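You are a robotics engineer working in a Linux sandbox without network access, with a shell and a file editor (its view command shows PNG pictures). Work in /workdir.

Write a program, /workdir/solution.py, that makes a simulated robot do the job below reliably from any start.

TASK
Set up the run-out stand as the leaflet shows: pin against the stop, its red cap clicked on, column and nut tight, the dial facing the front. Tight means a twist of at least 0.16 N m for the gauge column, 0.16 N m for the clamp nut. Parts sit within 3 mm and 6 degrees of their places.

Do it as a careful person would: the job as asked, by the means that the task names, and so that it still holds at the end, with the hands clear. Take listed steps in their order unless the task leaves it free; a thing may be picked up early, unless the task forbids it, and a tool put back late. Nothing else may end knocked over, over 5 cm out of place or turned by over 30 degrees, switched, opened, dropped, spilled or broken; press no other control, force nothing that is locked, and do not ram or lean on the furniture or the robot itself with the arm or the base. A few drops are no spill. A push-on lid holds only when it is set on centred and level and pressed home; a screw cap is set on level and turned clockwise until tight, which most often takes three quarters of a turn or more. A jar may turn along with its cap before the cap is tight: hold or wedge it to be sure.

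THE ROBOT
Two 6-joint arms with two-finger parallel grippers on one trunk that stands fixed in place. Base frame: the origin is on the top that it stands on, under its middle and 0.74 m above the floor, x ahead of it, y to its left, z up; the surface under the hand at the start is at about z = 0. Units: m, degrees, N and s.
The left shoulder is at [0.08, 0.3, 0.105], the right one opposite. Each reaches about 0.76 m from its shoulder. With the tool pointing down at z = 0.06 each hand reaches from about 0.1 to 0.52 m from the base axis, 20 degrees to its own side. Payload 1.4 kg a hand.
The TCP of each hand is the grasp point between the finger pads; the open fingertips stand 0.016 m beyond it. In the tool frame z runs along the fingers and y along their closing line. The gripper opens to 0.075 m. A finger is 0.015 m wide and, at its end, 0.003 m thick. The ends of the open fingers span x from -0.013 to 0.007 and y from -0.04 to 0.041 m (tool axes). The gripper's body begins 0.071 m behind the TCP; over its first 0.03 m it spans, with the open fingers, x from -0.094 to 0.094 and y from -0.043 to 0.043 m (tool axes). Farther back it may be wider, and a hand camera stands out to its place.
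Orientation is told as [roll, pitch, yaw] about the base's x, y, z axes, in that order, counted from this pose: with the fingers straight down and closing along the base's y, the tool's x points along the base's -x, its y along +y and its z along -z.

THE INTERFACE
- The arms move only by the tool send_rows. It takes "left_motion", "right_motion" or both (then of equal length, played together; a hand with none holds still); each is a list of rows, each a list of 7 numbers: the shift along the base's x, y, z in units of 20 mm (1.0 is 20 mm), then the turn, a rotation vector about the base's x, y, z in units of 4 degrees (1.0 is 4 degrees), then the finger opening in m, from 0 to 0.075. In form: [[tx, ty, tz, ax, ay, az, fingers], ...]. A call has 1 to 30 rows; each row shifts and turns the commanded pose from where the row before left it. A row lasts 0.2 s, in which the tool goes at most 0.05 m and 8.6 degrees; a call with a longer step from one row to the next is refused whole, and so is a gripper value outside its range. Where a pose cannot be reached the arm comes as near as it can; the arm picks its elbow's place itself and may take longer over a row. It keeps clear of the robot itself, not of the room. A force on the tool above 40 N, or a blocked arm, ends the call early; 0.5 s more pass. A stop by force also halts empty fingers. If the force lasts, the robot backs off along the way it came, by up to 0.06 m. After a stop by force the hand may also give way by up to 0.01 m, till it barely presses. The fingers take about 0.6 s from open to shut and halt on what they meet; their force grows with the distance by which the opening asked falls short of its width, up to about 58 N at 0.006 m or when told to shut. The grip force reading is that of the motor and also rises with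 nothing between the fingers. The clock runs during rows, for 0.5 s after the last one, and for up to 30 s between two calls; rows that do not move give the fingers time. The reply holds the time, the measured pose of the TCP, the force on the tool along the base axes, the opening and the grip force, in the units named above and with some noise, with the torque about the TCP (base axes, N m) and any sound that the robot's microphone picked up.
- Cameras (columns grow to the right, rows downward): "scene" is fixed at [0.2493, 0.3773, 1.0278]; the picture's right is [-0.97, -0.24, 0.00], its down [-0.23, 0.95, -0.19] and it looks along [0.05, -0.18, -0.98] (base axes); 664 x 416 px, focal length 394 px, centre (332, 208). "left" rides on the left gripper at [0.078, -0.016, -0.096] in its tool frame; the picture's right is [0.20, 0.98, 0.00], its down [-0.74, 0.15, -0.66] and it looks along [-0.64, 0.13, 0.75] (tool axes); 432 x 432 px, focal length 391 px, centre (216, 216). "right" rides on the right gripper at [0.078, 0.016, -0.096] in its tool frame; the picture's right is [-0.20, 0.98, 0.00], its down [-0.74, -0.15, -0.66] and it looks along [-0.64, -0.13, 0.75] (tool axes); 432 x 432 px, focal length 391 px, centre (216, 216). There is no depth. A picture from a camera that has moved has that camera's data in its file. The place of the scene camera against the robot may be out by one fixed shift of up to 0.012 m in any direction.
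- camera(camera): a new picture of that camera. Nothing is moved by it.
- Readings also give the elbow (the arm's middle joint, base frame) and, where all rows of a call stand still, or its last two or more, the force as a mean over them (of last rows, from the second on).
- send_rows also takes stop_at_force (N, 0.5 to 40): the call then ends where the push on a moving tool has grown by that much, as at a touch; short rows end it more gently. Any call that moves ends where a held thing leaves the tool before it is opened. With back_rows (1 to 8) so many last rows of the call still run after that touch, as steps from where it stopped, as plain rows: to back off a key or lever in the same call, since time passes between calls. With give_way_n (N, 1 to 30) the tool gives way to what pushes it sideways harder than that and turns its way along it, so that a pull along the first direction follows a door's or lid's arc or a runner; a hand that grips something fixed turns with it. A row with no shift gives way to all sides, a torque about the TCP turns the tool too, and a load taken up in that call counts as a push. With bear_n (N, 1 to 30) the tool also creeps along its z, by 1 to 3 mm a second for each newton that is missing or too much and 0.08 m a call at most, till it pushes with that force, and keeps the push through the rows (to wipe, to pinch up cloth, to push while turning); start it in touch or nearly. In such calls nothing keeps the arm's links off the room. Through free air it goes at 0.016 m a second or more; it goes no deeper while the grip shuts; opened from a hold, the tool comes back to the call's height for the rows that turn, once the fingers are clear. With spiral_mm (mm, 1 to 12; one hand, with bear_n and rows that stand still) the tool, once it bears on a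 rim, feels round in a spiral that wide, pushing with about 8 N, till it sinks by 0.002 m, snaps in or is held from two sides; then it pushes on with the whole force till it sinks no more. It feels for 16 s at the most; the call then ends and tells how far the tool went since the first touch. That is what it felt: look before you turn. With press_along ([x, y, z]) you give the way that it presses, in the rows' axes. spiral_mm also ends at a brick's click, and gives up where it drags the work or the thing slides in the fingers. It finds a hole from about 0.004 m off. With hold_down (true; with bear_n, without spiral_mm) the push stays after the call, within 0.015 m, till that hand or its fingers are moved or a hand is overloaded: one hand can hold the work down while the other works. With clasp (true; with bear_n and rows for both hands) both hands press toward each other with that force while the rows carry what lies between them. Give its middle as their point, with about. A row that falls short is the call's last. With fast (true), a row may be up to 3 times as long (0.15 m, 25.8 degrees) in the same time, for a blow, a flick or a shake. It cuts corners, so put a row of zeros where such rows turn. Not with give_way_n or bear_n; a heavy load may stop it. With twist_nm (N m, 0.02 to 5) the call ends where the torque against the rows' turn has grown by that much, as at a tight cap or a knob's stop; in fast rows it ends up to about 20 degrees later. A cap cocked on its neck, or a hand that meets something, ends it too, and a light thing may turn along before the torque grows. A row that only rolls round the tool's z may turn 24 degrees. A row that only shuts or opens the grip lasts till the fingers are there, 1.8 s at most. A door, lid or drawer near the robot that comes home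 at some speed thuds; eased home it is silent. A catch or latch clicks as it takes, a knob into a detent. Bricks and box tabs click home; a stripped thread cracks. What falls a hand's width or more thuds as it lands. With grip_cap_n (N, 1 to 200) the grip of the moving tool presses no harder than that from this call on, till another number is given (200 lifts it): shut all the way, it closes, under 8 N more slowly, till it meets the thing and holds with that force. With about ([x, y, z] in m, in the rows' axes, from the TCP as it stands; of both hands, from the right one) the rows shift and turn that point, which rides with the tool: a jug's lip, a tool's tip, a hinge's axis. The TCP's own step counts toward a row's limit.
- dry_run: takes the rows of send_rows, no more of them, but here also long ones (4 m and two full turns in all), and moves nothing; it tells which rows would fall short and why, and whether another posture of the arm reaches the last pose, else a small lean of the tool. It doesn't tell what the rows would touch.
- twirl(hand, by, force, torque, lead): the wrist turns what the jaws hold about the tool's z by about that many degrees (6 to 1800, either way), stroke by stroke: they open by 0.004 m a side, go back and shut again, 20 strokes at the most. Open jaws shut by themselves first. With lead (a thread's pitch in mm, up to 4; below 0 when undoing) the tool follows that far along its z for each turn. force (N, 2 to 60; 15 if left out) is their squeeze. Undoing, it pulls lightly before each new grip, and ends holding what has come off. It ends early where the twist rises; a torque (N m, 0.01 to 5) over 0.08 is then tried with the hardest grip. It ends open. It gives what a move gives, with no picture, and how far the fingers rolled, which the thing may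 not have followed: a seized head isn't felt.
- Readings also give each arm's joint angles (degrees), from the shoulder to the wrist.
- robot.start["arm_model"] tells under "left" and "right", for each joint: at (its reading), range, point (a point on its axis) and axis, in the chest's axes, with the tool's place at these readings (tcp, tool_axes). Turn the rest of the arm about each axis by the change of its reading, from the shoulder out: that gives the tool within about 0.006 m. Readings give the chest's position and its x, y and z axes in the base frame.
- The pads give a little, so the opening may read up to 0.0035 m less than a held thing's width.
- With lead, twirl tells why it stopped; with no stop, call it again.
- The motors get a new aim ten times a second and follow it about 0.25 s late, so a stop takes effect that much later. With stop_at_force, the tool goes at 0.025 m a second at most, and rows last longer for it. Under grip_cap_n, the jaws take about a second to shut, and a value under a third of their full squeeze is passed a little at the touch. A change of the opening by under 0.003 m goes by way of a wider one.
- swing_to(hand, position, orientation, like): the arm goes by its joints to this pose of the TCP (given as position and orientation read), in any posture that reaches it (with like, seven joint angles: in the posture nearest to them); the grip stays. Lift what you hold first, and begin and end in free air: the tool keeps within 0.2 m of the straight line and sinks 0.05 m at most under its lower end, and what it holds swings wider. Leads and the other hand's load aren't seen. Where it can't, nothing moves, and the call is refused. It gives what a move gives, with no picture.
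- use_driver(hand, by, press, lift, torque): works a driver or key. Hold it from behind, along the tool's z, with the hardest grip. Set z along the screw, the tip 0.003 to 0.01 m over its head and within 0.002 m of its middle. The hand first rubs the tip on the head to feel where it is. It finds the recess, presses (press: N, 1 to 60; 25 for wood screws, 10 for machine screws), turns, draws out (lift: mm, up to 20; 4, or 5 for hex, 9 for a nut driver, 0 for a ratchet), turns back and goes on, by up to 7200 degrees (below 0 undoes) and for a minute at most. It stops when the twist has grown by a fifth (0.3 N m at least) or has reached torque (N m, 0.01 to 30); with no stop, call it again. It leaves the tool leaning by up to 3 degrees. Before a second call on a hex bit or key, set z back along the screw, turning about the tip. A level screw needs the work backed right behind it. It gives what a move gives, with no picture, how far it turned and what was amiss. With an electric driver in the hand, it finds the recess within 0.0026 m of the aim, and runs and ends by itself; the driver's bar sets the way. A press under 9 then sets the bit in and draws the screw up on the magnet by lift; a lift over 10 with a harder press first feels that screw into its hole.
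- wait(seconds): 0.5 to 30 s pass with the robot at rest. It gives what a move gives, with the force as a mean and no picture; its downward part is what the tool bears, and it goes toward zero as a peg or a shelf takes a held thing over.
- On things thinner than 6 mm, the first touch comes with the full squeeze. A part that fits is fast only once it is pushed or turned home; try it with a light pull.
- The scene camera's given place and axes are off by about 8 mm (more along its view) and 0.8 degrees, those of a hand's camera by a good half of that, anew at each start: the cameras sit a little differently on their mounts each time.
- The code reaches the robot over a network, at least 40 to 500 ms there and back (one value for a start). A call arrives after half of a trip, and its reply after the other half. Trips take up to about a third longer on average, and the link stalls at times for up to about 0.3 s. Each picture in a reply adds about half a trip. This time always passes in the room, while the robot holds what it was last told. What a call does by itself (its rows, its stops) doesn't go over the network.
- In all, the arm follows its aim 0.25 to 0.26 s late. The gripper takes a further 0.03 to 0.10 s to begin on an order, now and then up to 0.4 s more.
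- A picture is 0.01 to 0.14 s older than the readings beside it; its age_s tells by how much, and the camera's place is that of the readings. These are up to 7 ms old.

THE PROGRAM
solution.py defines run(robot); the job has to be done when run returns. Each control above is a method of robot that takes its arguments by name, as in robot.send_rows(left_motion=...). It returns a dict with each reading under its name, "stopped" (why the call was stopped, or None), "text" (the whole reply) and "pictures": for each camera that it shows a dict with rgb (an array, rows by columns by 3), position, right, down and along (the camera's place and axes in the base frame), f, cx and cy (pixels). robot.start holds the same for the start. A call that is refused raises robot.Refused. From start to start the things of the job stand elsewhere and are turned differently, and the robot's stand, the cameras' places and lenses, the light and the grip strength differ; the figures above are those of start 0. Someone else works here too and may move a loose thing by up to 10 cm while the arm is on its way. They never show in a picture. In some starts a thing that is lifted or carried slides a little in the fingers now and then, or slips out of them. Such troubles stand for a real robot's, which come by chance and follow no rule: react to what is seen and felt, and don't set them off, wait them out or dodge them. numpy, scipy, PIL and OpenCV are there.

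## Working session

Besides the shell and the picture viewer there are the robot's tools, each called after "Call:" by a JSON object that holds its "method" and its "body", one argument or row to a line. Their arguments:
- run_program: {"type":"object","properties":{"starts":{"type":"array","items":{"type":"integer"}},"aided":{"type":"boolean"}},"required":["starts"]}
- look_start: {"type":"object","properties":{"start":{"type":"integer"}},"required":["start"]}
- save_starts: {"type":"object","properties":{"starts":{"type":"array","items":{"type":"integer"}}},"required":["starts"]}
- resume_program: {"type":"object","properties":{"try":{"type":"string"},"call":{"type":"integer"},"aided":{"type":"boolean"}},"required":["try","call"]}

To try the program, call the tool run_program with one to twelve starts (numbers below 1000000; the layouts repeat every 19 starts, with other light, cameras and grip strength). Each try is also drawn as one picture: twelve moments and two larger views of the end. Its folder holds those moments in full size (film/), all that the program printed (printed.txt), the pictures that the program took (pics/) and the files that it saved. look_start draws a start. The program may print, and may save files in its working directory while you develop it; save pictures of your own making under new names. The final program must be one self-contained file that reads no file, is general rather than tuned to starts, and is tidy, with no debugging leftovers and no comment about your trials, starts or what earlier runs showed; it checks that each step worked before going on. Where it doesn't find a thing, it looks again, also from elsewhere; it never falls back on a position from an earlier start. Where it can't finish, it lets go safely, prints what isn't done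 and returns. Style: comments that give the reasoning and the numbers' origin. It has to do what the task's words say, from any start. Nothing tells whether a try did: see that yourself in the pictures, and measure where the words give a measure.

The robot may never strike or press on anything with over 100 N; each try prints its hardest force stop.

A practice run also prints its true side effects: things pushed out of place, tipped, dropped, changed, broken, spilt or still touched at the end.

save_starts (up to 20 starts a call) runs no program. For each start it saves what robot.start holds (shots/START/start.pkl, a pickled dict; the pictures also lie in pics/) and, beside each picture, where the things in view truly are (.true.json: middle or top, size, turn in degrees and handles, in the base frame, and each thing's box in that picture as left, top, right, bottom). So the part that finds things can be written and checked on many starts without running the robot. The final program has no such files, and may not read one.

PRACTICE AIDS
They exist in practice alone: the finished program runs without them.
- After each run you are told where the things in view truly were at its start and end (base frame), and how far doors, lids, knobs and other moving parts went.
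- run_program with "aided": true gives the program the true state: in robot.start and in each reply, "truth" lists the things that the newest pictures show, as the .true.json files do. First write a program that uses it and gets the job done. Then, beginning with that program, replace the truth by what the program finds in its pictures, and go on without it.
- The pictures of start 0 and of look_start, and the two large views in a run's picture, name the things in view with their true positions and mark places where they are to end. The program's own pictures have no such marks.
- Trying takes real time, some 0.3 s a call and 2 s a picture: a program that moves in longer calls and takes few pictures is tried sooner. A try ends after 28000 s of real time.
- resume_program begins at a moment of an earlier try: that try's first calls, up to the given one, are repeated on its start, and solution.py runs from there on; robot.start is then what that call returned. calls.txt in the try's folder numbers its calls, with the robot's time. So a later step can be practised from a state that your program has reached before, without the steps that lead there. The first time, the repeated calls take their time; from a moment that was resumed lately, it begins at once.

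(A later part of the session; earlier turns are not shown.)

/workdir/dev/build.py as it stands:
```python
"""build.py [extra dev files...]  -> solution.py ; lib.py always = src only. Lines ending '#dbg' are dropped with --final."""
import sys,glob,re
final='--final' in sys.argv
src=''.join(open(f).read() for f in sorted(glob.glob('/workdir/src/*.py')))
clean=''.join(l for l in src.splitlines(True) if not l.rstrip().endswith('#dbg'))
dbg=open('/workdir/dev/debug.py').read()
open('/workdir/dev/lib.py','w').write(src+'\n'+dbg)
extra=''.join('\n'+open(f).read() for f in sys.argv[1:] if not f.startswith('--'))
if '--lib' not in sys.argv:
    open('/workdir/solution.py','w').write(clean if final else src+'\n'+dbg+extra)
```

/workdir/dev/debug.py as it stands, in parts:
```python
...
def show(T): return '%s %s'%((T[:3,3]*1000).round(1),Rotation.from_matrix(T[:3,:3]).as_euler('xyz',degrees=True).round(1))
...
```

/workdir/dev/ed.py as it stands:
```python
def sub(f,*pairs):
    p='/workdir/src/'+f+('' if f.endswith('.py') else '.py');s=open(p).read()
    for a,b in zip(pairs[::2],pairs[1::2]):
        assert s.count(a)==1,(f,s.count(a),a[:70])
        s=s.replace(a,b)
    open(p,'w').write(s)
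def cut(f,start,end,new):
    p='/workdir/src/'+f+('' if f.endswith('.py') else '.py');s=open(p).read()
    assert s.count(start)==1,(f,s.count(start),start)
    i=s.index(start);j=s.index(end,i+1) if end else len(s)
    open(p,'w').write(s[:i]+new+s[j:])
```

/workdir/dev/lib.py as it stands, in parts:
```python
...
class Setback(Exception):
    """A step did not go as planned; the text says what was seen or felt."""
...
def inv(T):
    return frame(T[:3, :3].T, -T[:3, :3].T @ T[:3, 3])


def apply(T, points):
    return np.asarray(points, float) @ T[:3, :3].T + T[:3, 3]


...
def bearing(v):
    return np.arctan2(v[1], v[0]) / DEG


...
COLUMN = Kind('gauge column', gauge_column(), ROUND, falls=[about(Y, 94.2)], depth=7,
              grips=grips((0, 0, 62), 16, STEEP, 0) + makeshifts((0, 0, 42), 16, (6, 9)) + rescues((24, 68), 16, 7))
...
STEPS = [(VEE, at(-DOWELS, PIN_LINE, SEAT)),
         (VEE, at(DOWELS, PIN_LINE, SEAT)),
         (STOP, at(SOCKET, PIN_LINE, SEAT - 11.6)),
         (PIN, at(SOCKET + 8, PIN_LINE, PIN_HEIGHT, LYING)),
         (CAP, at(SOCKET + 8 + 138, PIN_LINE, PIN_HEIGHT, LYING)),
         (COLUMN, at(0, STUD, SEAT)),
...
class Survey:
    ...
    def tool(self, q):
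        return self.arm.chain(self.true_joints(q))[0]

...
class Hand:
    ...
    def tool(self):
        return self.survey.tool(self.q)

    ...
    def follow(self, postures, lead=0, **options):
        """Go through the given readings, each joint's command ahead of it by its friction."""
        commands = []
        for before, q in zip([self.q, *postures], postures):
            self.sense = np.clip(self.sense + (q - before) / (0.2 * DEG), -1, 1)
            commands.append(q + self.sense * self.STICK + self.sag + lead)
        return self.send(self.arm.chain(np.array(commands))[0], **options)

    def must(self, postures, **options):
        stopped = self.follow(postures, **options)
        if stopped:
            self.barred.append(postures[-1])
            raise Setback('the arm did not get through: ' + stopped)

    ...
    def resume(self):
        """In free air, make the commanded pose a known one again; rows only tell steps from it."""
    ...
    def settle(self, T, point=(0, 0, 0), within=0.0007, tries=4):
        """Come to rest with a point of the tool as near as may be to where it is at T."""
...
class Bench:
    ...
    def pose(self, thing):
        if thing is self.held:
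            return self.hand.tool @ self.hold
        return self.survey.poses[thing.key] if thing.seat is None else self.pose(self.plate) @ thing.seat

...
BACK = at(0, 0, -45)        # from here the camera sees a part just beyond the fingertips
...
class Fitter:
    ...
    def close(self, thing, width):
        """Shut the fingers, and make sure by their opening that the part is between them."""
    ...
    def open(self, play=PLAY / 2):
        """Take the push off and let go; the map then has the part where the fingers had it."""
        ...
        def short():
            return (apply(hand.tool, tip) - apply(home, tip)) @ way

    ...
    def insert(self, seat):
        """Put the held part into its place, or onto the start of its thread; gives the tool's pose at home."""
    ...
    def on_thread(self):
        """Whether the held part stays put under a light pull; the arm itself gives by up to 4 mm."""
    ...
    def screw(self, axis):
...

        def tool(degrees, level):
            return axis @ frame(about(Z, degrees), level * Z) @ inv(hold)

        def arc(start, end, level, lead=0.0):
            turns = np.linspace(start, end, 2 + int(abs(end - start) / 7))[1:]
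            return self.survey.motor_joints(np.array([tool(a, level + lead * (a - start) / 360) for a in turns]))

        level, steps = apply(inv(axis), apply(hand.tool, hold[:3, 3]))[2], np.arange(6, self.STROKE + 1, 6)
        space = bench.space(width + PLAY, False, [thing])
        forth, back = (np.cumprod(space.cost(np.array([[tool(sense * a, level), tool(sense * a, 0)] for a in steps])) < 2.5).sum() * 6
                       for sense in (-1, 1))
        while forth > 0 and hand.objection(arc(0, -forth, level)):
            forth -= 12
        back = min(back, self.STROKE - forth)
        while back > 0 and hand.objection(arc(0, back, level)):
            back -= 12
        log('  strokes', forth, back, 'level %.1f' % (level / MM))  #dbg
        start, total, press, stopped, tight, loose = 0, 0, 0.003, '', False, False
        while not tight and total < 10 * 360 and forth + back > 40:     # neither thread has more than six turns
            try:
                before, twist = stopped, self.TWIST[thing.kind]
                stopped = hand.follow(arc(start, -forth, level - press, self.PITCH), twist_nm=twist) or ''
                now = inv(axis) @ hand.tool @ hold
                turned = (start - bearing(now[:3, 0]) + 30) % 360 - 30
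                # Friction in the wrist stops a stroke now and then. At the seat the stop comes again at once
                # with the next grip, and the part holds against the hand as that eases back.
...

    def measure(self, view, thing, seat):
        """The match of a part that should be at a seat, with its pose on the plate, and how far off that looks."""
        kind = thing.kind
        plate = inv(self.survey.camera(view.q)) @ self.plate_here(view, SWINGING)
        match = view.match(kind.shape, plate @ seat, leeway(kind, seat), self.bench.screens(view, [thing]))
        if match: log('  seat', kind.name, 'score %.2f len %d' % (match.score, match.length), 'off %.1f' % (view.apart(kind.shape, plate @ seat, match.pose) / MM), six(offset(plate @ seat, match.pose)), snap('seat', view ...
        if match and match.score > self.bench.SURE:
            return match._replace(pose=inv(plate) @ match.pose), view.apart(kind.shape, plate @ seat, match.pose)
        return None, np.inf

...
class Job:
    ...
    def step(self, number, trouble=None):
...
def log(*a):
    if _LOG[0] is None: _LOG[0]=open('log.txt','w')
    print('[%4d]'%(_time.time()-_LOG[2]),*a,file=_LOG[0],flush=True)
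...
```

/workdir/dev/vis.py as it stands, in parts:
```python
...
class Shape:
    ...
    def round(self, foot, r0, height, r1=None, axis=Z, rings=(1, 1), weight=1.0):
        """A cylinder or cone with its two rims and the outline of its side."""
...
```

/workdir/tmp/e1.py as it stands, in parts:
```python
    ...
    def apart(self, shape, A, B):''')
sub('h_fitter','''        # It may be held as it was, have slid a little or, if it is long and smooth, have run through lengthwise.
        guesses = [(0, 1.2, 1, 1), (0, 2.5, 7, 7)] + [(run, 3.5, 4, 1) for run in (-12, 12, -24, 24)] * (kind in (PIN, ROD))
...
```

```bash
cd /workdir && awk '/STEP 9/{f=1} /STEP 10/{f=0} f' runs/040_start67/log.txt | grep -E "pick|stroke|thread|located" | sed 's/stopped in row/row/; s/(right hand): the torque against the tur//' | cut -c1-190; echo;  awk '/STEP 9/{f=1} /STEP 10/{f=0} f' runs/040_start70/log.txt | grep -E "pick|stroke|thread|located" | sed 's/stopped in row/row/; s/(left hand): the torque against the tur//' | cut -c1-190; cat dev/screwsum.py; grep -n "def tap" -A10 dev/debug.py
```

```text
[1656]  pick clamp nut [-1.7  0.  19.7] [180.  20. 180.] [-10.  16.  86.  58.  -0.   5.]
[1726]   strokes 84 78 level 6.2
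[1734]    stroke  turned 82 [ 0.  -0.6  6.5] [  0.3  -0.3 -81.9] [0.7 0.8 3.2] [-0.48  0.49  0.05]
[1742]    on thread True 1.8 [ 0.8  2.4 -2.3]
[1768]    stroke  turned 160 [ 0.7 -2.   4.8] [ -0.1  -0.7 -81.9] [1.8 0.1 0.5] [-0.42  0.62  0.08]
[1793]    stroke  turned 160 [ 0.8 -1.9  4.6] [ -0.3  -0.7 -81.7] [1.4 0.1 2.7] [-0.26  0.58  0.06]
[1820]    stroke  turned 159 [ 0.7 -3.8  4.2] [ -0.2  -1.2 -81.5] [2.6 2.  3.8] [-0.56  0.63  0.06]
[1845]    stroke  turned 160 [ 0.5 -3.   3. ] [ -0.1  -0.6 -82.4] [ 0.6 -0.7  0.3] [-0.29  0.36  0.08]
[1871]    stroke  turned 160 [ 0.5 -3.5  2.2] [ -0.1  -0.7 -81.7] [0.8 1.  3.1] [-0.38  0.53  0.06]
[1898]    stroke  turned 160 [ 0.8 -3.5  1.7] [ -0.   -0.6 -81.7] [0.  2.1 3.5] [-0.48  0.53  0.06]
[1921]    stroke  turned 160 [ 0.6 -2.5  2.5] [ -0.1  -0.8 -81.8] [2.1 0.4 5.7] [-0.47  0.89  0.09]
[1944]    stroke  turned 160 [ 0.8 -3.1  0.6] [ -0.1  -0.7 -81.6] [ 1.8 -0.4  1.8] [-0.48  0.56  0.05]
[1970]    stroke  turned 160 [ 0.9 -3.4  0.3] [ -0.2  -0.7 -81.5] [-0.7  0.6  3.2] [-0.48  0.52  0.07]
[1988]    stroke row 4 (right hand): the torque grew by the amount turned 14 [ 2.2  0.8 -0.6] [-0.8 -0.7 63.7] [-2.9  0.6 -0.3] [ 0.05 -0.08 -0.13]
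[2002]    stroke row 4 (right hand): the torque grew by the amount turned 10 [ 1.5 -0.  -2. ] [-0.7  0.1 68.4] [-1.7 -0.4  0.2] [ 0.07 -0.12 -0.08]
[2019]    stroke row 4 (right hand): the torque grew by the amount turned 17 [ 3.1  1.3 -1.8] [-0.8 -0.3 60.9] [-3.8  0.7  0.5] [ 0.03 -0.44 -0.17]

[1393]  pick clamp nut [-1.7  0.  19.7] [180.  20. 180.] [-62. -22. 123.  67.  12.  43.]
[1442]   strokes 60 90 level 4.9
[1448]    stroke  turned 58 [ 1.1 -0.9  4.9] [  0.1  -0.6 -57.9] [2.  1.7 7.1] [-0.07  0.76  0.06]
[1478]    stroke  turned 148 [ 0.5 -0.1  2.5] [ -0.1  -0.2 -57.9] [ 2.3  1.9 -0.3] [-0.19  0.83  0.06]
[1504]    stroke  turned 149 [ 0.7 -0.6  3. ] [ -0.   -0.6 -58.6] [-0.1  1.8  2.1] [-0.25  0.34  0.07]
[1526]    stroke  turned 148 [ 0.7 -0.4  1.8] [  0.1  -0.5 -58.3] [1.3 2.6 2.4] [-0.36  0.56  0.05]
[1550]    stroke  turned 148 [ 0.4 -0.5  3. ] [ -0.1  -0.3 -57.7] [1.6 2.2 5.9] [-0.27  0.69  0.04]
[1579]    stroke  turned 148 [0.3 0.  1.1] [ -0.3  -0.  -58.1] [1.5 2.6 3.5] [-0.24  0.61  0.04]
[1606]    stroke  turned 148 [ 0.5 -0.2 -0.1] [ -0.3  -0.1 -57.9] [0.9 2.4 0.3] [-0.2   0.56  0.07]
[1629]    stroke  turned 148 [ 0.3 -0.3 -0.4] [ -0.4  -0.  -58.2] [2.4 1.7 2.6] [-0.2   0.72  0.05]
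[1647]    stroke row 6 (left hand): the torque grew by the amount  turned 30 [ 0.6 -0.5 -1.4] [-0.7  0.1 60. ] [-2.5  1.8 -0.2] [-0.13 -0.15 -0.08]
[1664]    stroke row 7 (left hand): the torque grew by the amount  turned 32 [ 0.9 -0.6 -0.4] [-0.5 -0.  57.6] [-0.9  2.3  0. ] [-0.09 -0.07 -0.12]
[1682]    stroke row 7 (left hand): the torque grew by the amount  turned 32 [ 0.5 -0.8  0.5] [-0.7  0.1 58.5] [-0.6  0.8 -0.7] [ 0.04 -0.02 -0.06]
[1708]    stroke  turned 148 [ 0.3 -0.2  0.6] [ -0.3  -0.  -57.6] [2.1 2.6 1.7] [-0.21  0.73  0.03]
[1727]    stroke row 6 (left hand): the torque grew by the amount  turned 31 [ 0.9 -0.2  0. ] [-0.5  0.  59.5] [-1.7  1.8 -0.4] [-0.14 -0.17 -0.11]
[1742]    stroke row 6 (left hand): the torque grew by the amount  turned 28 [ 0.7 -0.4 -1.2] [-0.5  0.1 61.8] [-1.5  1.8  0.3] [-0.04 -0.16 -0.1 ]
[1759]    stroke row 7 (left hand): the torque grew by the amount  turned 30 [ 1.  -0.7 -0.5] [-0.5 -0.  60.5] [-1.5  2.1 -0.4] [-0.18 -0.13 -0.13]
[1776]    stroke row 7 (left hand): the torque grew by the amount  turned 32 [ 0.8  0.  -0.1] [-0.7 -0.2 57.8] [-1.   1.6  0.8] [-0.05 -0.05 -0.09]
[1795]    stroke row 7 (left hand): the torque grew by the amount  turned 30 [ 0.7 -0.1 -0.6] [-0.7 -0.  60. ] [-2.1  2.2  0.7] [-0.09 -0.15 -0.06]
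[1814]    stroke row 7 (left hand): the torque grew by the amount  turned 32 [ 1.1 -0.5 -0.4] [-0.8 -0.  57.8] [-1.4  0.8 -0.6] [-0.06 -0.11 -0.11]
[1831]    stroke row 6 (left hand): the torque grew by the amount  turned 30 [ 0.9 -0.4 -1.2] [-0.5  0.1 60.3] [-2.8  2.4 -0.1] [-0.22 -0.26 -0.08]
[1849]    stroke row 6 (left hand): the torque grew by the amount  turned 31 [ 0.9  0.2 -0.5] [-0.5 -0.3 59.5] [-1.3  1.5  0.9] [-0.05 -0.04 -0.12]
[1868]    stroke row 6 (left hand): the torque grew by the amount  turned 29 [ 0.8  0.2 -0.4] [-0.7 -0.1 60.6] [-1.4  0.5  0.1] [ 0.03 -0.1  -0.1 ]
[1884]    stroke row 7 (left hand): the torque grew by the amount  turned 31 [ 0.8 -0.1 -0.5] [-0.7 -0.2 58.9] [-1.   2.5  0.7] [-0.04 -0.08 -0.14]
[1901]    stroke row 7 (left hand): the torque grew by the amount  turned 31 [ 1.  -0.1 -0.4] [-0.7 -0.2 59.2] [-1.3  1.   0.6] [ 0.02 -0.09 -0.1 ]
[1915]    stroke row 6 (left hand): the torque grew by the amount  turned 30 [ 0.8 -0.2 -0.9] [-0.5 -0.  60.3] [-1.5  1.7 -0.1] [-0.15 -0.16 -0.1 ]
[1940]    stroke  turned 148 [ 0.4  0.1 -1.2] [ -0.5   0.1 -57.9] [-1.   1.7  2.2] [-0.22  0.13  0.08]
[1960]    stroke row 5 (left hand): the torque grew by the amount  turned 25 [ 0.5 -0.7 -1.7] [-0.4  0.3 65.4] [-0.8  1.   0.1] [-0.05  0.   -0.12]
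[1977]    stroke row 5 (left hand): the torque grew by the amount  turned 26 [ 0.4 -1.   0.8] [-0.7 -0.1 63.9] [-0.3  0.3 -0.2] [ 0.03  0.18 -0.12]
[1989]    stroke row 3 (left hand): the torque grew by the amount  turned 6 [ 0.8 -0.1  0.5] [-0.5  0.1 84.2] [-1.6  0.6  0.4] [ 0.03 -0.15 -0.31]
import re,sys,glob
for f in sorted(sum([glob.glob(p+'/log.txt') for p in sys.argv[1:]],[])):
    out=[];tot=0;k=''
    def flush():
        global out,tot
        if out or tot: print(f.split('/')[1],k,lev,'total %.2f'%(tot/360),' '.join(out))
        out=[];tot=0
    for l in open(f):
        if 'STEP' in l: flush();k=l.split()[-3 if l.split()[-1].startswith('t=') and len(l.split())<8 else 0];k='nut' if 'clamp nut' in l else 'col'
        if 'strokes' in l: lev=l.split()[-1];n=0
        m=re.search(r'stroke (.*)turned (\S+) \[([^\]]*)\] \[[^\]]*\] \[([^\]]*)\] \[([^\]]*)\]',l)
        if m:
            tot+=float(m[2]);r=re.search(r'row (\d+)',m[1])
            if m[1].strip(): out.append('[%.2f r%s t%s Mz %s]'%(tot/360,r and r[1],m[2],m[5].split()[2]))
    flush()
22:def tap(h,aim,n,options):
23-    extra={k:v for k,v in h.reply.items() if k not in h.robot.start and 'mean force' not in k and 'joints allow' not in k and k!='stops so far'}
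24-    if extra: log('   KEYS',str(extra)[:400])
25-    _TAP.append(dict(side=h.side,t=h.reply['time'],aim=h.arm.solve(aim),q=h.q,n=n,opt=options,stopped=h.reply['stopped'],force=h.force,moment=h.reply[h.side+'_moment'],joints=h.reply[h.side+'_joint angles']))
26-    if len(_TAP)%10==0: _pickle.dump(_TAP,open('tap.pkl','wb'))
27-def dump(b,number,attempt):
28-    s=b.survey
29-    _pickle.dump(dict(side=b.hand.side,q=b.hand.q,errors=s.errors,mount=s.mount,spots=b.spots,barred=b.hand.barred,things=[(t.kind.name,b.pose(t),t.seat,t is b.held) for t in b.things]),open('state_%02d_%d.pkl'%(number,attempt),'wb'))
30-_TRUE={}
31-_NAMES={'test pin':'stepped test pin','red cap':'turning cap','base plate':'stand base','holder':'gauge holder'}
32-def note_truth(reply):
```

```bash
cd /workdir && python - <<'EOF'
import glob,re,collections
import numpy as np
free=collections.defaultdict(list);false=collections.defaultdict(list);short=[]
for f in sorted(glob.glob('runs/0[34]*_start*/log.txt')):
    kind=None;tot=0;last=None
    for l in open(f):
        if 'STEP' in l or 'END' in l:
            if last and tot>400 and tot<last[1]*360-40 and 'tight' not in l and not re.search(r'STEP (5|9) ',l): short.append((f,last,tot/360))
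            last=None
        m=re.search(r'pick (gauge column|clamp nut) \[[^\]]*\] \[([^\]]*)\]',l)
        if m: kind=m[1];tilt=abs(float(m[2].split()[1]))
        if 'insert' in l: tot=0
        m=re.search(r'stroke (.*)turned (\S+) \[([^\]]*)\] \[[^\]]*\] \[([^\]]*)\] \[([^\]]*)\]',l)
        if m:
            tot+=float(m[2]);mz=float(m[5].split()[2]);full=4.0 if 'col' in kind else 5.26;last=(kind,full,tilt)
            if tot<full*360-40: (false if m[1].strip() else free)[kind,tilt].append(mz)
for k in sorted(free): print(k,'free n',len(free[k]),np.percentile(free[k],[0,50,99,100]).round(2),'false stops',len(false[k]),false[k] and np.percentile(false[k],[0,10,50,100]).round(2))
print(short)
EOF
```

```text
('clamp nut', 0.0) free n 123 [-0.01  0.04  0.11  0.12] false stops 12 [-0.08 -0.06 -0.02  0.28]
('clamp nut', 10.0) free n 405 [-0.02  0.04  0.1   0.1 ] false stops 20 [-0.35 -0.13 -0.05  0.18]
('clamp nut', 20.0) free n 151 [-0.01  0.05  0.09  0.09] false stops 25 [-0.17 -0.13 -0.09 -0.01]
('clamp nut', 30.0) free n 79 [0.01 0.05 0.1  0.18] false stops 4 [-0.24 -0.2  -0.11 -0.01]
('gauge column', 0.0) free n 297 [-0.02  0.04  0.08  0.1 ] false stops 0 []
('gauge column', 10.0) free n 148 [0.   0.04 0.09 0.09] false stops 0 []
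('gauge column', 20.0) free n 64 [-0.01  0.04  0.08  0.08] false stops 0 []
[('runs/033_start49/log.txt', ('clamp nut', 5.26, 10.0), 5.088888888888889), ('runs/040_start67/log.txt', ('clamp nut', 5.26, 20.0), 4.338888888888889)]
```

```bash
cd /workdir && python - <<'EOF'
import sys; sys.path.insert(0,'dev')
from ed import *
cut('h_fitter',"        start, total, press, stopped, tight, loose","    def measure(","""        start, total, press, tight, loose = 0, 0, 0.003, False, False
        while not tight and total < 12 * 360 and forth + back > 40:     # neither thread has more than six turns
            try:
                stopped = hand.follow(arc(start, -forth, level - press, self.PITCH), twist_nm=self.TWIST[thing.kind]) or ''
                log('   stroke', stopped[:60], 'turned %.0f' % turned(), show(inv(axis) @ hand.tool @ hold), hand.force, hand.moment)  #dbg
                tight = 'torque' in stopped and resists(start - turned(), level - press)
                loose = not total and turned() > 80 and not self.on_thread()      # let go, it would fall
            finally:        # what is on its thread cannot be drawn out
                if not loose:
                    self.open(0.014)
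            if loose:
                raise Setback('the %s has not caught its thread' % thing.kind.name)
            hand.resume()
            level, press, total = max(0, level - self.PITCH * turned() / 360), 0.0015, total + max(turned(), 60)
            hand.must(arc(start - turned(), 0 if tight else back, level))
            self.exit, start = hand.tool @ BACK, back
            if not tight:
                hand.settle(tool(start, level), hold[:3, 3], 0.001, 2)
                self.close(thing, width)
                bench.held = thing
        if not tight:
            self.open()
            raise Setback('the %s does not get tight' % thing.kind.name)

""")
sub('h_fitter',"""        level, steps = apply(inv(axis)""","""        def turned():
            return (start - bearing((inv(axis) @ hand.tool @ hold)[:3, 0]) + 30) % 360 - 30

        def resists(first, level):
            # Friction in the wrist stops a stroke now and then, so the twist is measured at rest, step by step.
            twists = []
            for degrees in first - 1.5 * np.arange(1, 9):
                hand.must(arc(degrees, degrees, level))
                twists.append(hand.moment[2])
                log('    twist %.1f %.1f' % (first - degrees, turned() - start + first), hand.force, hand.moment)  #dbg
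            return min(twists[-2:]) > self.TWIST[thing.kind] - 0.03

        level, steps = apply(inv(axis)""")
EOF
cat > dev/x_screw.py <<'EOF'

# dev only: just the screwed stack
import random as _random
STEPS[:]=STEPS[5:10]
if _random.SystemRandom().random()<0.35: COLUMN.grips=[g for g in COLUMN.grips if abs(g.pose[2,2])<0.88]
EOF
grep -n "def judge" -A14 dev/debug.py | head -40; python dev/build.py dev/x_screw.py
```

```text
43:def judge(job):
44-    for c in ('scene',job.bench.hand.side): note_truth(job.robot.camera(camera=c))
45-    if not true(PLATE): return ''
46-    c,yaw,_=true(PLATE)[0];P=frame(about(Z,yaw),[c[0],c[1],0]);out=[]
47-    for kind,seat in STEPS:
48-        want=apply(seat,kind.middle)
49-        for c,y,t in true(kind) or []:
50-            d=(apply(inv(P),np.array(c))-want)*1000
51-            if np.linalg.norm(d)<40: out.append('%s %.1f%s'%(kind.name.split()[0 if kind in(DIAL,VEE) else 1],np.linalg.norm(d),'/%d/%d'%((y-yaw+180)%360-180,t) if kind in(ARM,DIAL) else ''))
52-    return 't=%.0f '%job.bench.hand.reply['time']+', '.join(out)
53:def judge_one(bench,kind):
54-    if not true(PLATE): return ''
55-    c,yaw,_=true(PLATE)[0];P=frame(about(Z,yaw),[c[0],c[1],0]);out=[]
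56-    for k,seat in STEPS:
57-        for c,y,t in (true(kind) or []) if k is kind else []:
58-            d=(apply(inv(P),np.array(c))-apply(seat,kind.middle))*1000
59-            if np.linalg.norm(d)<40: out.append('TRUE %s/%d/%d'%(d.round(1),(y-yaw+90)%180-90,t))
60-    return ' '.join(out)
```

Call:
{"method": "run_program", "body": {
  "starts": [67,70,66,69,48,45,72,29],
  "aided": true
}}

```text
start 67: the program ran to its end; ended at 1015 s after 538 calls; force stops 0; side effects: none; picture: runs/041_start67/film.png
truly, at the start (base frame, m): stand base middle [0.393, -0.176, 0.016], turned -67.0 degrees; vee block middle [0.178, -0.145, 0.02], turned -2.0 degrees; vee block middle [0.112, -0.169, 0.02], turned 55.0 degrees; end stop middle [0.145, 0.042, 0.031], turned -72.0 degrees; stepped test pin middle [0.298, -0.022, 0.083], turned -59.0 degrees; guide rod middle [0.27, 0.025, 0.065], turned -59.0 degrees; height sleeve middle [0.648, -0.25, 0.025], turned -26.0 degrees; gauge arm middle [0.371, -0.408, 0.008], turned -168.0 degrees; dial gauge middle [0.234, 0.085, 0.061], turned -47.0 degrees; turning cap middle [0.512, -0.423, 0.009], turned -17.0 degrees; gauge column middle [0.556, -0.277, 0.045], turned -29.0 degrees; clamp nut middle [0.454, -0.365, 0.01], turned -67.0 degrees; gauge holder middle [0.266, 0.032, 0.023], turned -59.0 degrees; leaflet middle [0.584, 0.016, 0.133], turned -42.0 degrees; insulating tape middle [0.057, 0.594, 0.01], turned -45.0 degrees
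truly, at the end (base frame, m): stand base middle [0.393, -0.176, 0.016], turned -67.0 degrees; vee block middle [0.178, -0.145, 0.02], turned -2.0 degrees; vee block middle [0.112, -0.169, 0.02], turned 55.0 degrees; end stop middle [0.145, 0.042, 0.031], turned -72.0 degrees; stepped test pin middle [0.298, -0.022, 0.083], turned -59.0 degrees; guide rod middle [0.4, -0.172, 0.058], turned -145.0 degrees; height sleeve middle [0.434, -0.159, 0.065], turned -3.0 degrees; gauge arm middle [0.398, -0.172, 0.097], turned -70.0 degrees; dial gauge middle [0.234, 0.085, 0.061], turned -47.0 degrees; turning cap middle [0.512, -0.423, 0.009], turned -17.0 degrees; gauge column middle [0.433, -0.159, 0.068], turned 73.0 degrees; clamp nut middle [0.433, -0.159, 0.116], turned -128.0 degrees; gauge holder middle [0.266, 0.032, 0.023], turned -59.0 degrees; insulating tape middle [0.057, 0.594, 0.01], turned -45.0 degrees
The stand is set up.

start 70: the program ran to its end; ended at 934 s after 470 calls; force stops 0; side effects: none; picture: runs/041_start70/film.png
truly, at the start (base frame, m): stand base middle [0.302, 0.18, 0.016], turned -126.0 degrees; vee block middle [0.365, 0.348, 0.02], turned -141.0 degrees; vee block middle [0.286, 0.393, 0.02], turned -17.0 degrees; end stop middle [0.451, 0.468, 0.031], turned -108.0 degrees; stepped test pin middle [0.437, 0.3, 0.083], turned -169.0 degrees; height sleeve middle [0.304, -0.001, 0.025], turned -110.0 degrees; gauge arm middle [0.115, 0.167, 0.008], turned 136.0 degrees; dial gauge middle [0.558, 0.324, 0.061], turned -157.0 degrees; turning cap middle [0.198, 0.064, 0.009], turned -150.0 degrees; gauge column middle [0.366, 0.063, 0.045], turned -138.0 degrees; clamp nut middle [0.132, 0.108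, 0.01], turned -132.0 degrees; gauge holder middle [0.497, 0.312, 0.023], turned -169.0 degrees; marker pen middle [0.262, -0.346, 0.009], turned -165.0 degrees; leaflet middle [0.604, 0.055, 0.133], turned -134.0 degrees
truly, at the end (base frame, m): stand base middle [0.302, 0.18, 0.016], turned -126.0 degrees; vee block middle [0.365, 0.348, 0.02], turned -141.0 degrees; vee block middle [0.286, 0.393, 0.02], turned -17.0 degrees; end stop middle [0.451, 0.468, 0.031], turned -108.0 degrees; stepped test pin middle [0.437, 0.3, 0.083], turned -169.0 degrees; guide rod middle [0.31, 0.176, 0.058], turned 156.0 degrees; height sleeve middle [0.338, 0.154, 0.065], turned -90.0 degrees; gauge arm middle [0.31, 0.179, 0.097], turned -132.0 degrees; dial gauge middle [0.558, 0.324, 0.061], turned -157.0 degrees; turning cap middle [0.198, 0.064, 0.009], turned -150.0 degrees; gauge column middle [0.338, 0.154, 0.068], turned -82.0 degrees; clamp nut middle [0.338, 0.154, 0.116], turned -137.0 degrees; marker pen middle [0.262, -0.346, 0.009], turned -165.0 degrees; gauge holder middle [0.497, 0.312, 0.023], turned -169.0 degrees; worn wheel middle [-0.12, -0.474, 0.007], turned -135.0 degrees
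The stand is set up.

start 66: the program ran to its end; ended at 976 s after 627 calls; force stops 0; side effects: none; picture: runs/041_start66/film.png
truly, at the start (base frame, m): stand base middle [0.3, 0.216, 0.016], turned -126.0 degrees; vee block middle [0.23, 0.381, 0.02], turned -141.0 degrees; vee block middle [0.388, 0.418, 0.02], turned -69.0 degrees; end stop middle [0.426, 0.537, 0.031], turned -125.0 degrees; stepped test pin middle [0.492, 0.25, 0.083], turned -132.0 degrees; guide rod middle [0.528, 0.29, 0.065], turned -132.0 degrees; height sleeve middle [0.193, -0.042, 0.025], turned -126.0 degrees; gauge arm middle [0.084, 0.164, 0.008], turned 143.0 degrees; dial gauge middle [0.575, 0.342, 0.061], turned -120.0 degrees; turning cap middle [0.166, 0.017, 0.009], turned -125.0 degrees; gauge column middle [0.243, 0.037, 0.045], turned -155.0 degrees; clamp nut middle [0.149, 0.091, 0.01], turned -144.0 degrees; marker pen middle [0.262, -0.346, 0.009], turned -165.0 degrees; leaflet middle [0.497, 0.012, 0.133], turned -127.0 degrees
truly, at the end (base frame, m): stand base middle [0.3, 0.216, 0.016], turned -126.0 degrees; vee block middle [0.23, 0.381, 0.02], turned -141.0 degrees; vee block middle [0.388, 0.418, 0.02], turned -69.0 degrees; end stop middle [0.426, 0.537, 0.031], turned -125.0 degrees; stepped test pin middle [0.492, 0.25, 0.083], turned -132.0 degrees; guide rod middle [0.309, 0.213, 0.058], turned 172.0 degrees; height sleeve middle [0.336, 0.19, 0.065], turned -94.0 degrees; gauge arm middle [0.309, 0.216, 0.097], turned -134.0 degrees; dial gauge middle [0.575, 0.342, 0.061], turned -120.0 degrees; gauge column middle [0.336, 0.19, 0.068], turned -84.0 degrees; clamp nut middle [0.336, 0.19, 0.116], turned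 -148.0 degrees; marker pen middle [0.262, -0.346, 0.009], turned -165.0 degrees; gauge holder middle [0.533, 0.296, 0.023], turned -132.0 degrees; worn wheel middle [-0.12, -0.474, 0.007], turned -135.0 degrees; leaflet middle [0.497, 0.012, 0.133], turned -127.0 degrees
gauge arm: the gauge arm is not where it was
The stand is set up.

start 69: the program ran to its end; ended at 958 s after 641 calls; force stops 0; side effects: none; picture: runs/041_start69/film.png
truly, at the start (base frame, m): stand base middle [0.293, 0.118, 0.016], turned -130.0 degrees; vee block middle [0.398, 0.305, 0.02], turned -116.0 degrees; vee block middle [0.327, 0.379, 0.02], turned -32.0 degrees; end stop middle [0.391, 0.446, 0.031], turned -140.0 degrees; stepped test pin middle [0.525, 0.191, 0.083], turned -99.0 degrees; guide rod middle [0.533, 0.245, 0.065], turned -99.0 degrees; height sleeve middle [0.154, 0.024, 0.025], turned -132.0 degrees; gauge arm middle [0.108, 0.181, 0.008], turned 170.0 degrees; dial gauge middle [0.544, 0.314, 0.061], turned -87.0 degrees; turning cap middle [0.101, 0.006, 0.009], turned -125.0 degrees; gauge column middle [0.331, -0.04, 0.045], turned -134.0 degrees; clamp nut middle [0.231, -0.06, 0.01], turned -162.0 degrees; gauge holder middle [0.535, 0.253, 0.023], turned -99.0 degrees; marker pen middle [0.262, -0.417, 0.009], turned -165.0 degrees; leaflet middle [0.575, 0.001, 0.133], turned -132.0 degrees
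truly, at the end (base frame, m): stand base middle [0.293, 0.118, 0.016], turned -130.0 degrees; vee block middle [0.398, 0.305, 0.02], turned -116.0 degrees; vee block middle [0.327, 0.379, 0.02], turned -32.0 degrees; end stop middle [0.391, 0.446, 0.031], turned -140.0 degrees; stepped test pin middle [0.525, 0.191, 0.083], turned -99.0 degrees; guide rod middle [0.299, 0.113, 0.058], turned -75.0 degrees; gauge arm middle [0.298, 0.115, 0.097], turned -133.0 degrees; dial gauge middle [0.544, 0.314, 0.061], turned -87.0 degrees; turning cap middle [0.101, 0.006, 0.009], turned -125.0 degrees; clamp nut middle [0.326, 0.089, 0.116], turned -157.0 degrees; marker pen middle [0.262, -0.417, 0.009], turned -165.0 degrees; gauge holder middle [0.535, 0.253, 0.023], turned -99.0 degrees; worn wheel middle [-0.12, -0.544, 0.007], turned -135.0 degrees
gauge arm: no grip on the gauge arm is within reach
gauge arm: no grip on the gauge arm is within reach
gauge arm: the arm cannot bring the gauge arm to its place
gauge arm: the arm cannot bring the gauge arm to its place
clamp nut: the clamp nut is not where it was
The stand is set up.

start 48: the program ran to its end; ended at 884 s after 548 calls; force stops 0; side effects: none; picture: runs/041_start48/film.png
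truly, at the start (base frame, m): stand base middle [0.393, -0.176, 0.016], turned -67.0 degrees; vee block middle [0.178, -0.145, 0.02], turned -2.0 degrees; vee block middle [0.112, -0.169, 0.02], turned 55.0 degrees; end stop middle [0.145, 0.042, 0.031], turned -72.0 degrees; stepped test pin middle [0.298, -0.022, 0.083], turned -59.0 degrees; guide rod middle [0.27, 0.025, 0.065], turned -59.0 degrees; height sleeve middle [0.648, -0.25, 0.025], turned -26.0 degrees; gauge arm middle [0.371, -0.408, 0.008], turned -168.0 degrees; dial gauge middle [0.234, 0.085, 0.061], turned -47.0 degrees; turning cap middle [0.512, -0.423, 0.009], turned -17.0 degrees; gauge column middle [0.556, -0.277, 0.045], turned -29.0 degrees; clamp nut middle [0.454, -0.365, 0.01], turned -67.0 degrees; gauge holder middle [0.266, 0.032, 0.023], turned -59.0 degrees; leaflet middle [0.584, 0.016, 0.133], turned -42.0 degrees; insulating tape middle [0.057, 0.594, 0.01], turned -45.0 degrees
truly, at the end (base frame, m): stand base middle [0.393, -0.176, 0.016], turned -67.0 degrees; vee block middle [0.178, -0.145, 0.02], turned -2.0 degrees; end stop middle [0.145, 0.042, 0.031], turned -72.0 degrees; stepped test pin middle [0.298, -0.022, 0.083], turned -59.0 degrees; guide rod middle [0.4, -0.173, 0.058], turned -144.0 degrees; gauge arm middle [0.398, -0.172, 0.097], turned -70.0 degrees; dial gauge middle [0.234, 0.085, 0.061], turned -47.0 degrees; turning cap middle [0.512, -0.423, 0.009], turned -17.0 degrees; gauge column middle [0.433, -0.159, 0.068], turned 95.0 degrees; clamp nut middle [0.433, -0.159, 0.116], turned -123.0 degrees; gauge holder middle [0.266, 0.032, 0.023], turned -59.0 degrees; insulating tape middle [0.057, 0.594, 0.01], turned -45.0 degrees
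gauge column: the part has slipped out of the fingers
The stand is set up.

start 45: the program ran to its end; ended at 3798 s after 3135 calls; force stops 0; side effects: none; picture: runs/041_start45/film.png
truly, at the start (base frame, m): stand base middle [0.355, 0.121, 0.016], turned -148.0 degrees; vee block middle [0.224, 0.319, 0.02], turned -102.0 degrees; vee block middle [0.372, 0.367, 0.02], turned -53.0 degrees; end stop middle [0.509, 0.429, 0.031], turned -153.0 degrees; stepped test pin middle [0.471, 0.259, 0.083], turned -157.0 degrees; guide rod middle [0.521, 0.28, 0.065], turned -157.0 degrees; height sleeve middle [0.309, -0.127, 0.025], turned -173.0 degrees; gauge arm middle [0.059, 0.143, 0.008], turned 163.0 degrees; dial gauge middle [0.585, 0.307, 0.061], turned -145.0 degrees; turning cap middle [0.131, -0.074, 0.009], turned -110.0 degrees; gauge column middle [0.28, -0.075, 0.045], turned -155.0 degrees; clamp nut middle [0.212, 0.025, 0.01], turned -174.0 degrees; marker pen middle [0.262, -0.417, 0.009], turned -165.0 degrees; leaflet middle [0.545, -0.013, 0.133], turned -132.0 degrees; gauge holder middle [0.528, 0.283, 0.023], turned -157.0 degrees
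truly, at the end (base frame, m): stand base middle [0.354, 0.122, 0.016], turned -148.0 degrees; vee block middle [0.224, 0.319, 0.02], turned -102.0 degrees; vee block middle [0.372, 0.367, 0.02], turned -53.0 degrees; end stop middle [0.509, 0.429, 0.031], turned -153.0 degrees; stepped test pin middle [0.471, 0.259, 0.083], turned -157.0 degrees; guide rod middle [0.359, 0.115, 0.058], turned 138.0 degrees; height sleeve middle [0.378, 0.084, 0.065], turned -110.0 degrees; gauge arm middle [0.358, 0.117, 0.097], turned -149.0 degrees; dial gauge middle [0.585, 0.307, 0.061], turned -145.0 degrees; turning cap middle [0.131, -0.074, 0.009], turned -110.0 degrees; gauge column middle [0.378, 0.084, 0.068], turned -63.0 degrees; clamp nut middle [0.378, 0.084, 0.116], turned 178.0 degrees; marker pen middle [0.262, -0.417, 0.009], turned -165.0 degrees; gauge holder middle [0.528, 0.283, 0.023], turned -157.0 degrees; leaflet middle [0.545, -0.013, 0.133], turned -132.0 degrees
gauge column: the gauge column does not get tight
gauge column: the arm did not get through: left hand out of reach, approached as far as the ar
gauge column: the gauge column does not get tight
gauge column: the arm did not get through: left hand out of reach, approached as far as the ar
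gauge arm: no grip on the gauge arm is within reach
gauge arm: no grip on the gauge arm is within reach
clamp nut: the clamp nut has not caught its thread
The stand is set up.

start 72: the program ran to its end; ended at 867 s after 569 calls; force stops 0; side effects: none; picture: runs/041_start72/film.png
truly, at the start (base frame, m): stand base middle [0.365, -0.149, 0.016], turned -48.0 degrees; vee block middle [0.213, -0.229, 0.02], turned -9.0 degrees; vee block middle [0.163, -0.124, 0.02], turned 76.0 degrees; end stop middle [0.049, -0.094, 0.031], turned -35.0 degrees; stepped test pin middle [0.232, 0.002, 0.083], turned -45.0 degrees; guide rod middle [0.194, 0.04, 0.065], turned -45.0 degrees; height sleeve middle [0.63, -0.307, 0.025], turned -66.0 degrees; gauge arm middle [0.438, -0.457, 0.008], turned -172.0 degrees; dial gauge middle [0.144, 0.09, 0.061], turned -33.0 degrees; turning cap middle [0.411, -0.339, 0.009], turned -65.0 degrees; clamp nut middle [0.466, -0.309, 0.01], turned -33.0 degrees; gauge holder middle [0.188, 0.046, 0.023], turned -45.0 degrees; leaflet middle [0.547, -0.034, 0.133], turned -45.0 degrees
truly, at the end (base frame, m): stand base middle [0.365, -0.149, 0.016], turned -48.0 degrees; vee block middle [0.213, -0.229, 0.02], turned -9.0 degrees; vee block middle [0.163, -0.124, 0.02], turned 76.0 degrees; end stop middle [0.049, -0.094, 0.031], turned -35.0 degrees; stepped test pin middle [0.232, 0.003, 0.083], turned -45.0 degrees; guide rod middle [0.372, -0.144, 0.059], turned -129.0 degrees; height sleeve middle [0.398, -0.119, 0.065], turned -42.0 degrees; gauge arm middle [0.371, -0.146, 0.096], turned -44.0 degrees; dial gauge middle [0.144, 0.09, 0.061], turned -33.0 degrees; turning cap middle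 [0.411, -0.339, 0.009], turned -65.0 degrees; gauge column middle [0.398, -0.119, 0.068], turned 26.0 degrees; clamp nut middle [0.398, -0.119, 0.119], turned -63.0 degrees; gauge holder middle [0.188, 0.046, 0.023], turned -45.0 degrees; insulating tape middle [0.057, 0.594, 0.01], turned -45.0 degrees; leaflet middle [0.547, -0.034, 0.133], turned -45.0 degrees
gauge arm: the gauge arm is not where it was
The stand is set up.

start 29: the program ran to its end; ended at 904 s after 576 calls; force stops 0; side effects: none; picture: runs/041_start29/film.png
truly, at the start (base frame, m): stand base middle [0.393, -0.176, 0.016], turned -67.0 degrees; vee block middle [0.112, -0.169, 0.02], turned 55.0 degrees; end stop middle [0.145, 0.042, 0.031], turned -72.0 degrees; stepped test pin middle [0.298, -0.022, 0.083], turned -59.0 degrees; guide rod middle [0.27, 0.025, 0.065], turned -59.0 degrees; height sleeve middle [0.648, -0.25, 0.025], turned -26.0 degrees; gauge arm middle [0.371, -0.408, 0.008], turned -168.0 degrees; dial gauge middle [0.234, 0.085, 0.061], turned -47.0 degrees; turning cap middle [0.512, -0.423, 0.009], turned -17.0 degrees; gauge column middle [0.556, -0.277, 0.045], turned -29.0 degrees; clamp nut middle [0.454, -0.365, 0.01], turned -67.0 degrees; gauge holder middle [0.266, 0.032, 0.023], turned -59.0 degrees; leaflet middle [0.584, 0.016, 0.133], turned -42.0 degrees
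truly, at the end (base frame, m): stand base middle [0.393, -0.176, 0.016], turned -67.0 degrees; vee block middle [0.178, -0.145, 0.02], turned -2.0 degrees; vee block middle [0.112, -0.169, 0.02], turned 55.0 degrees; end stop middle [0.145, 0.042, 0.031], turned -72.0 degrees; stepped test pin middle [0.298, -0.022, 0.083], turned -59.0 degrees; guide rod middle [0.4, -0.171, 0.058], turned -143.0 degrees; height sleeve middle [0.434, -0.159, 0.065], turned -5.0 degrees; gauge arm middle [0.397, -0.17, 0.097], turned -74.0 degrees; dial gauge middle [0.234, 0.085, 0.061], turned -47.0 degrees; turning cap middle [0.512, -0.423, 0.009], turned -17.0 degrees; gauge column middle [0.433, -0.159, 0.068], turned 52.0 degrees; clamp nut middle [0.433, -0.159, 0.116], turned -91.0 degrees; gauge holder middle [0.266, 0.032, 0.023], turned -59.0 degrees
The stand is set up.
```

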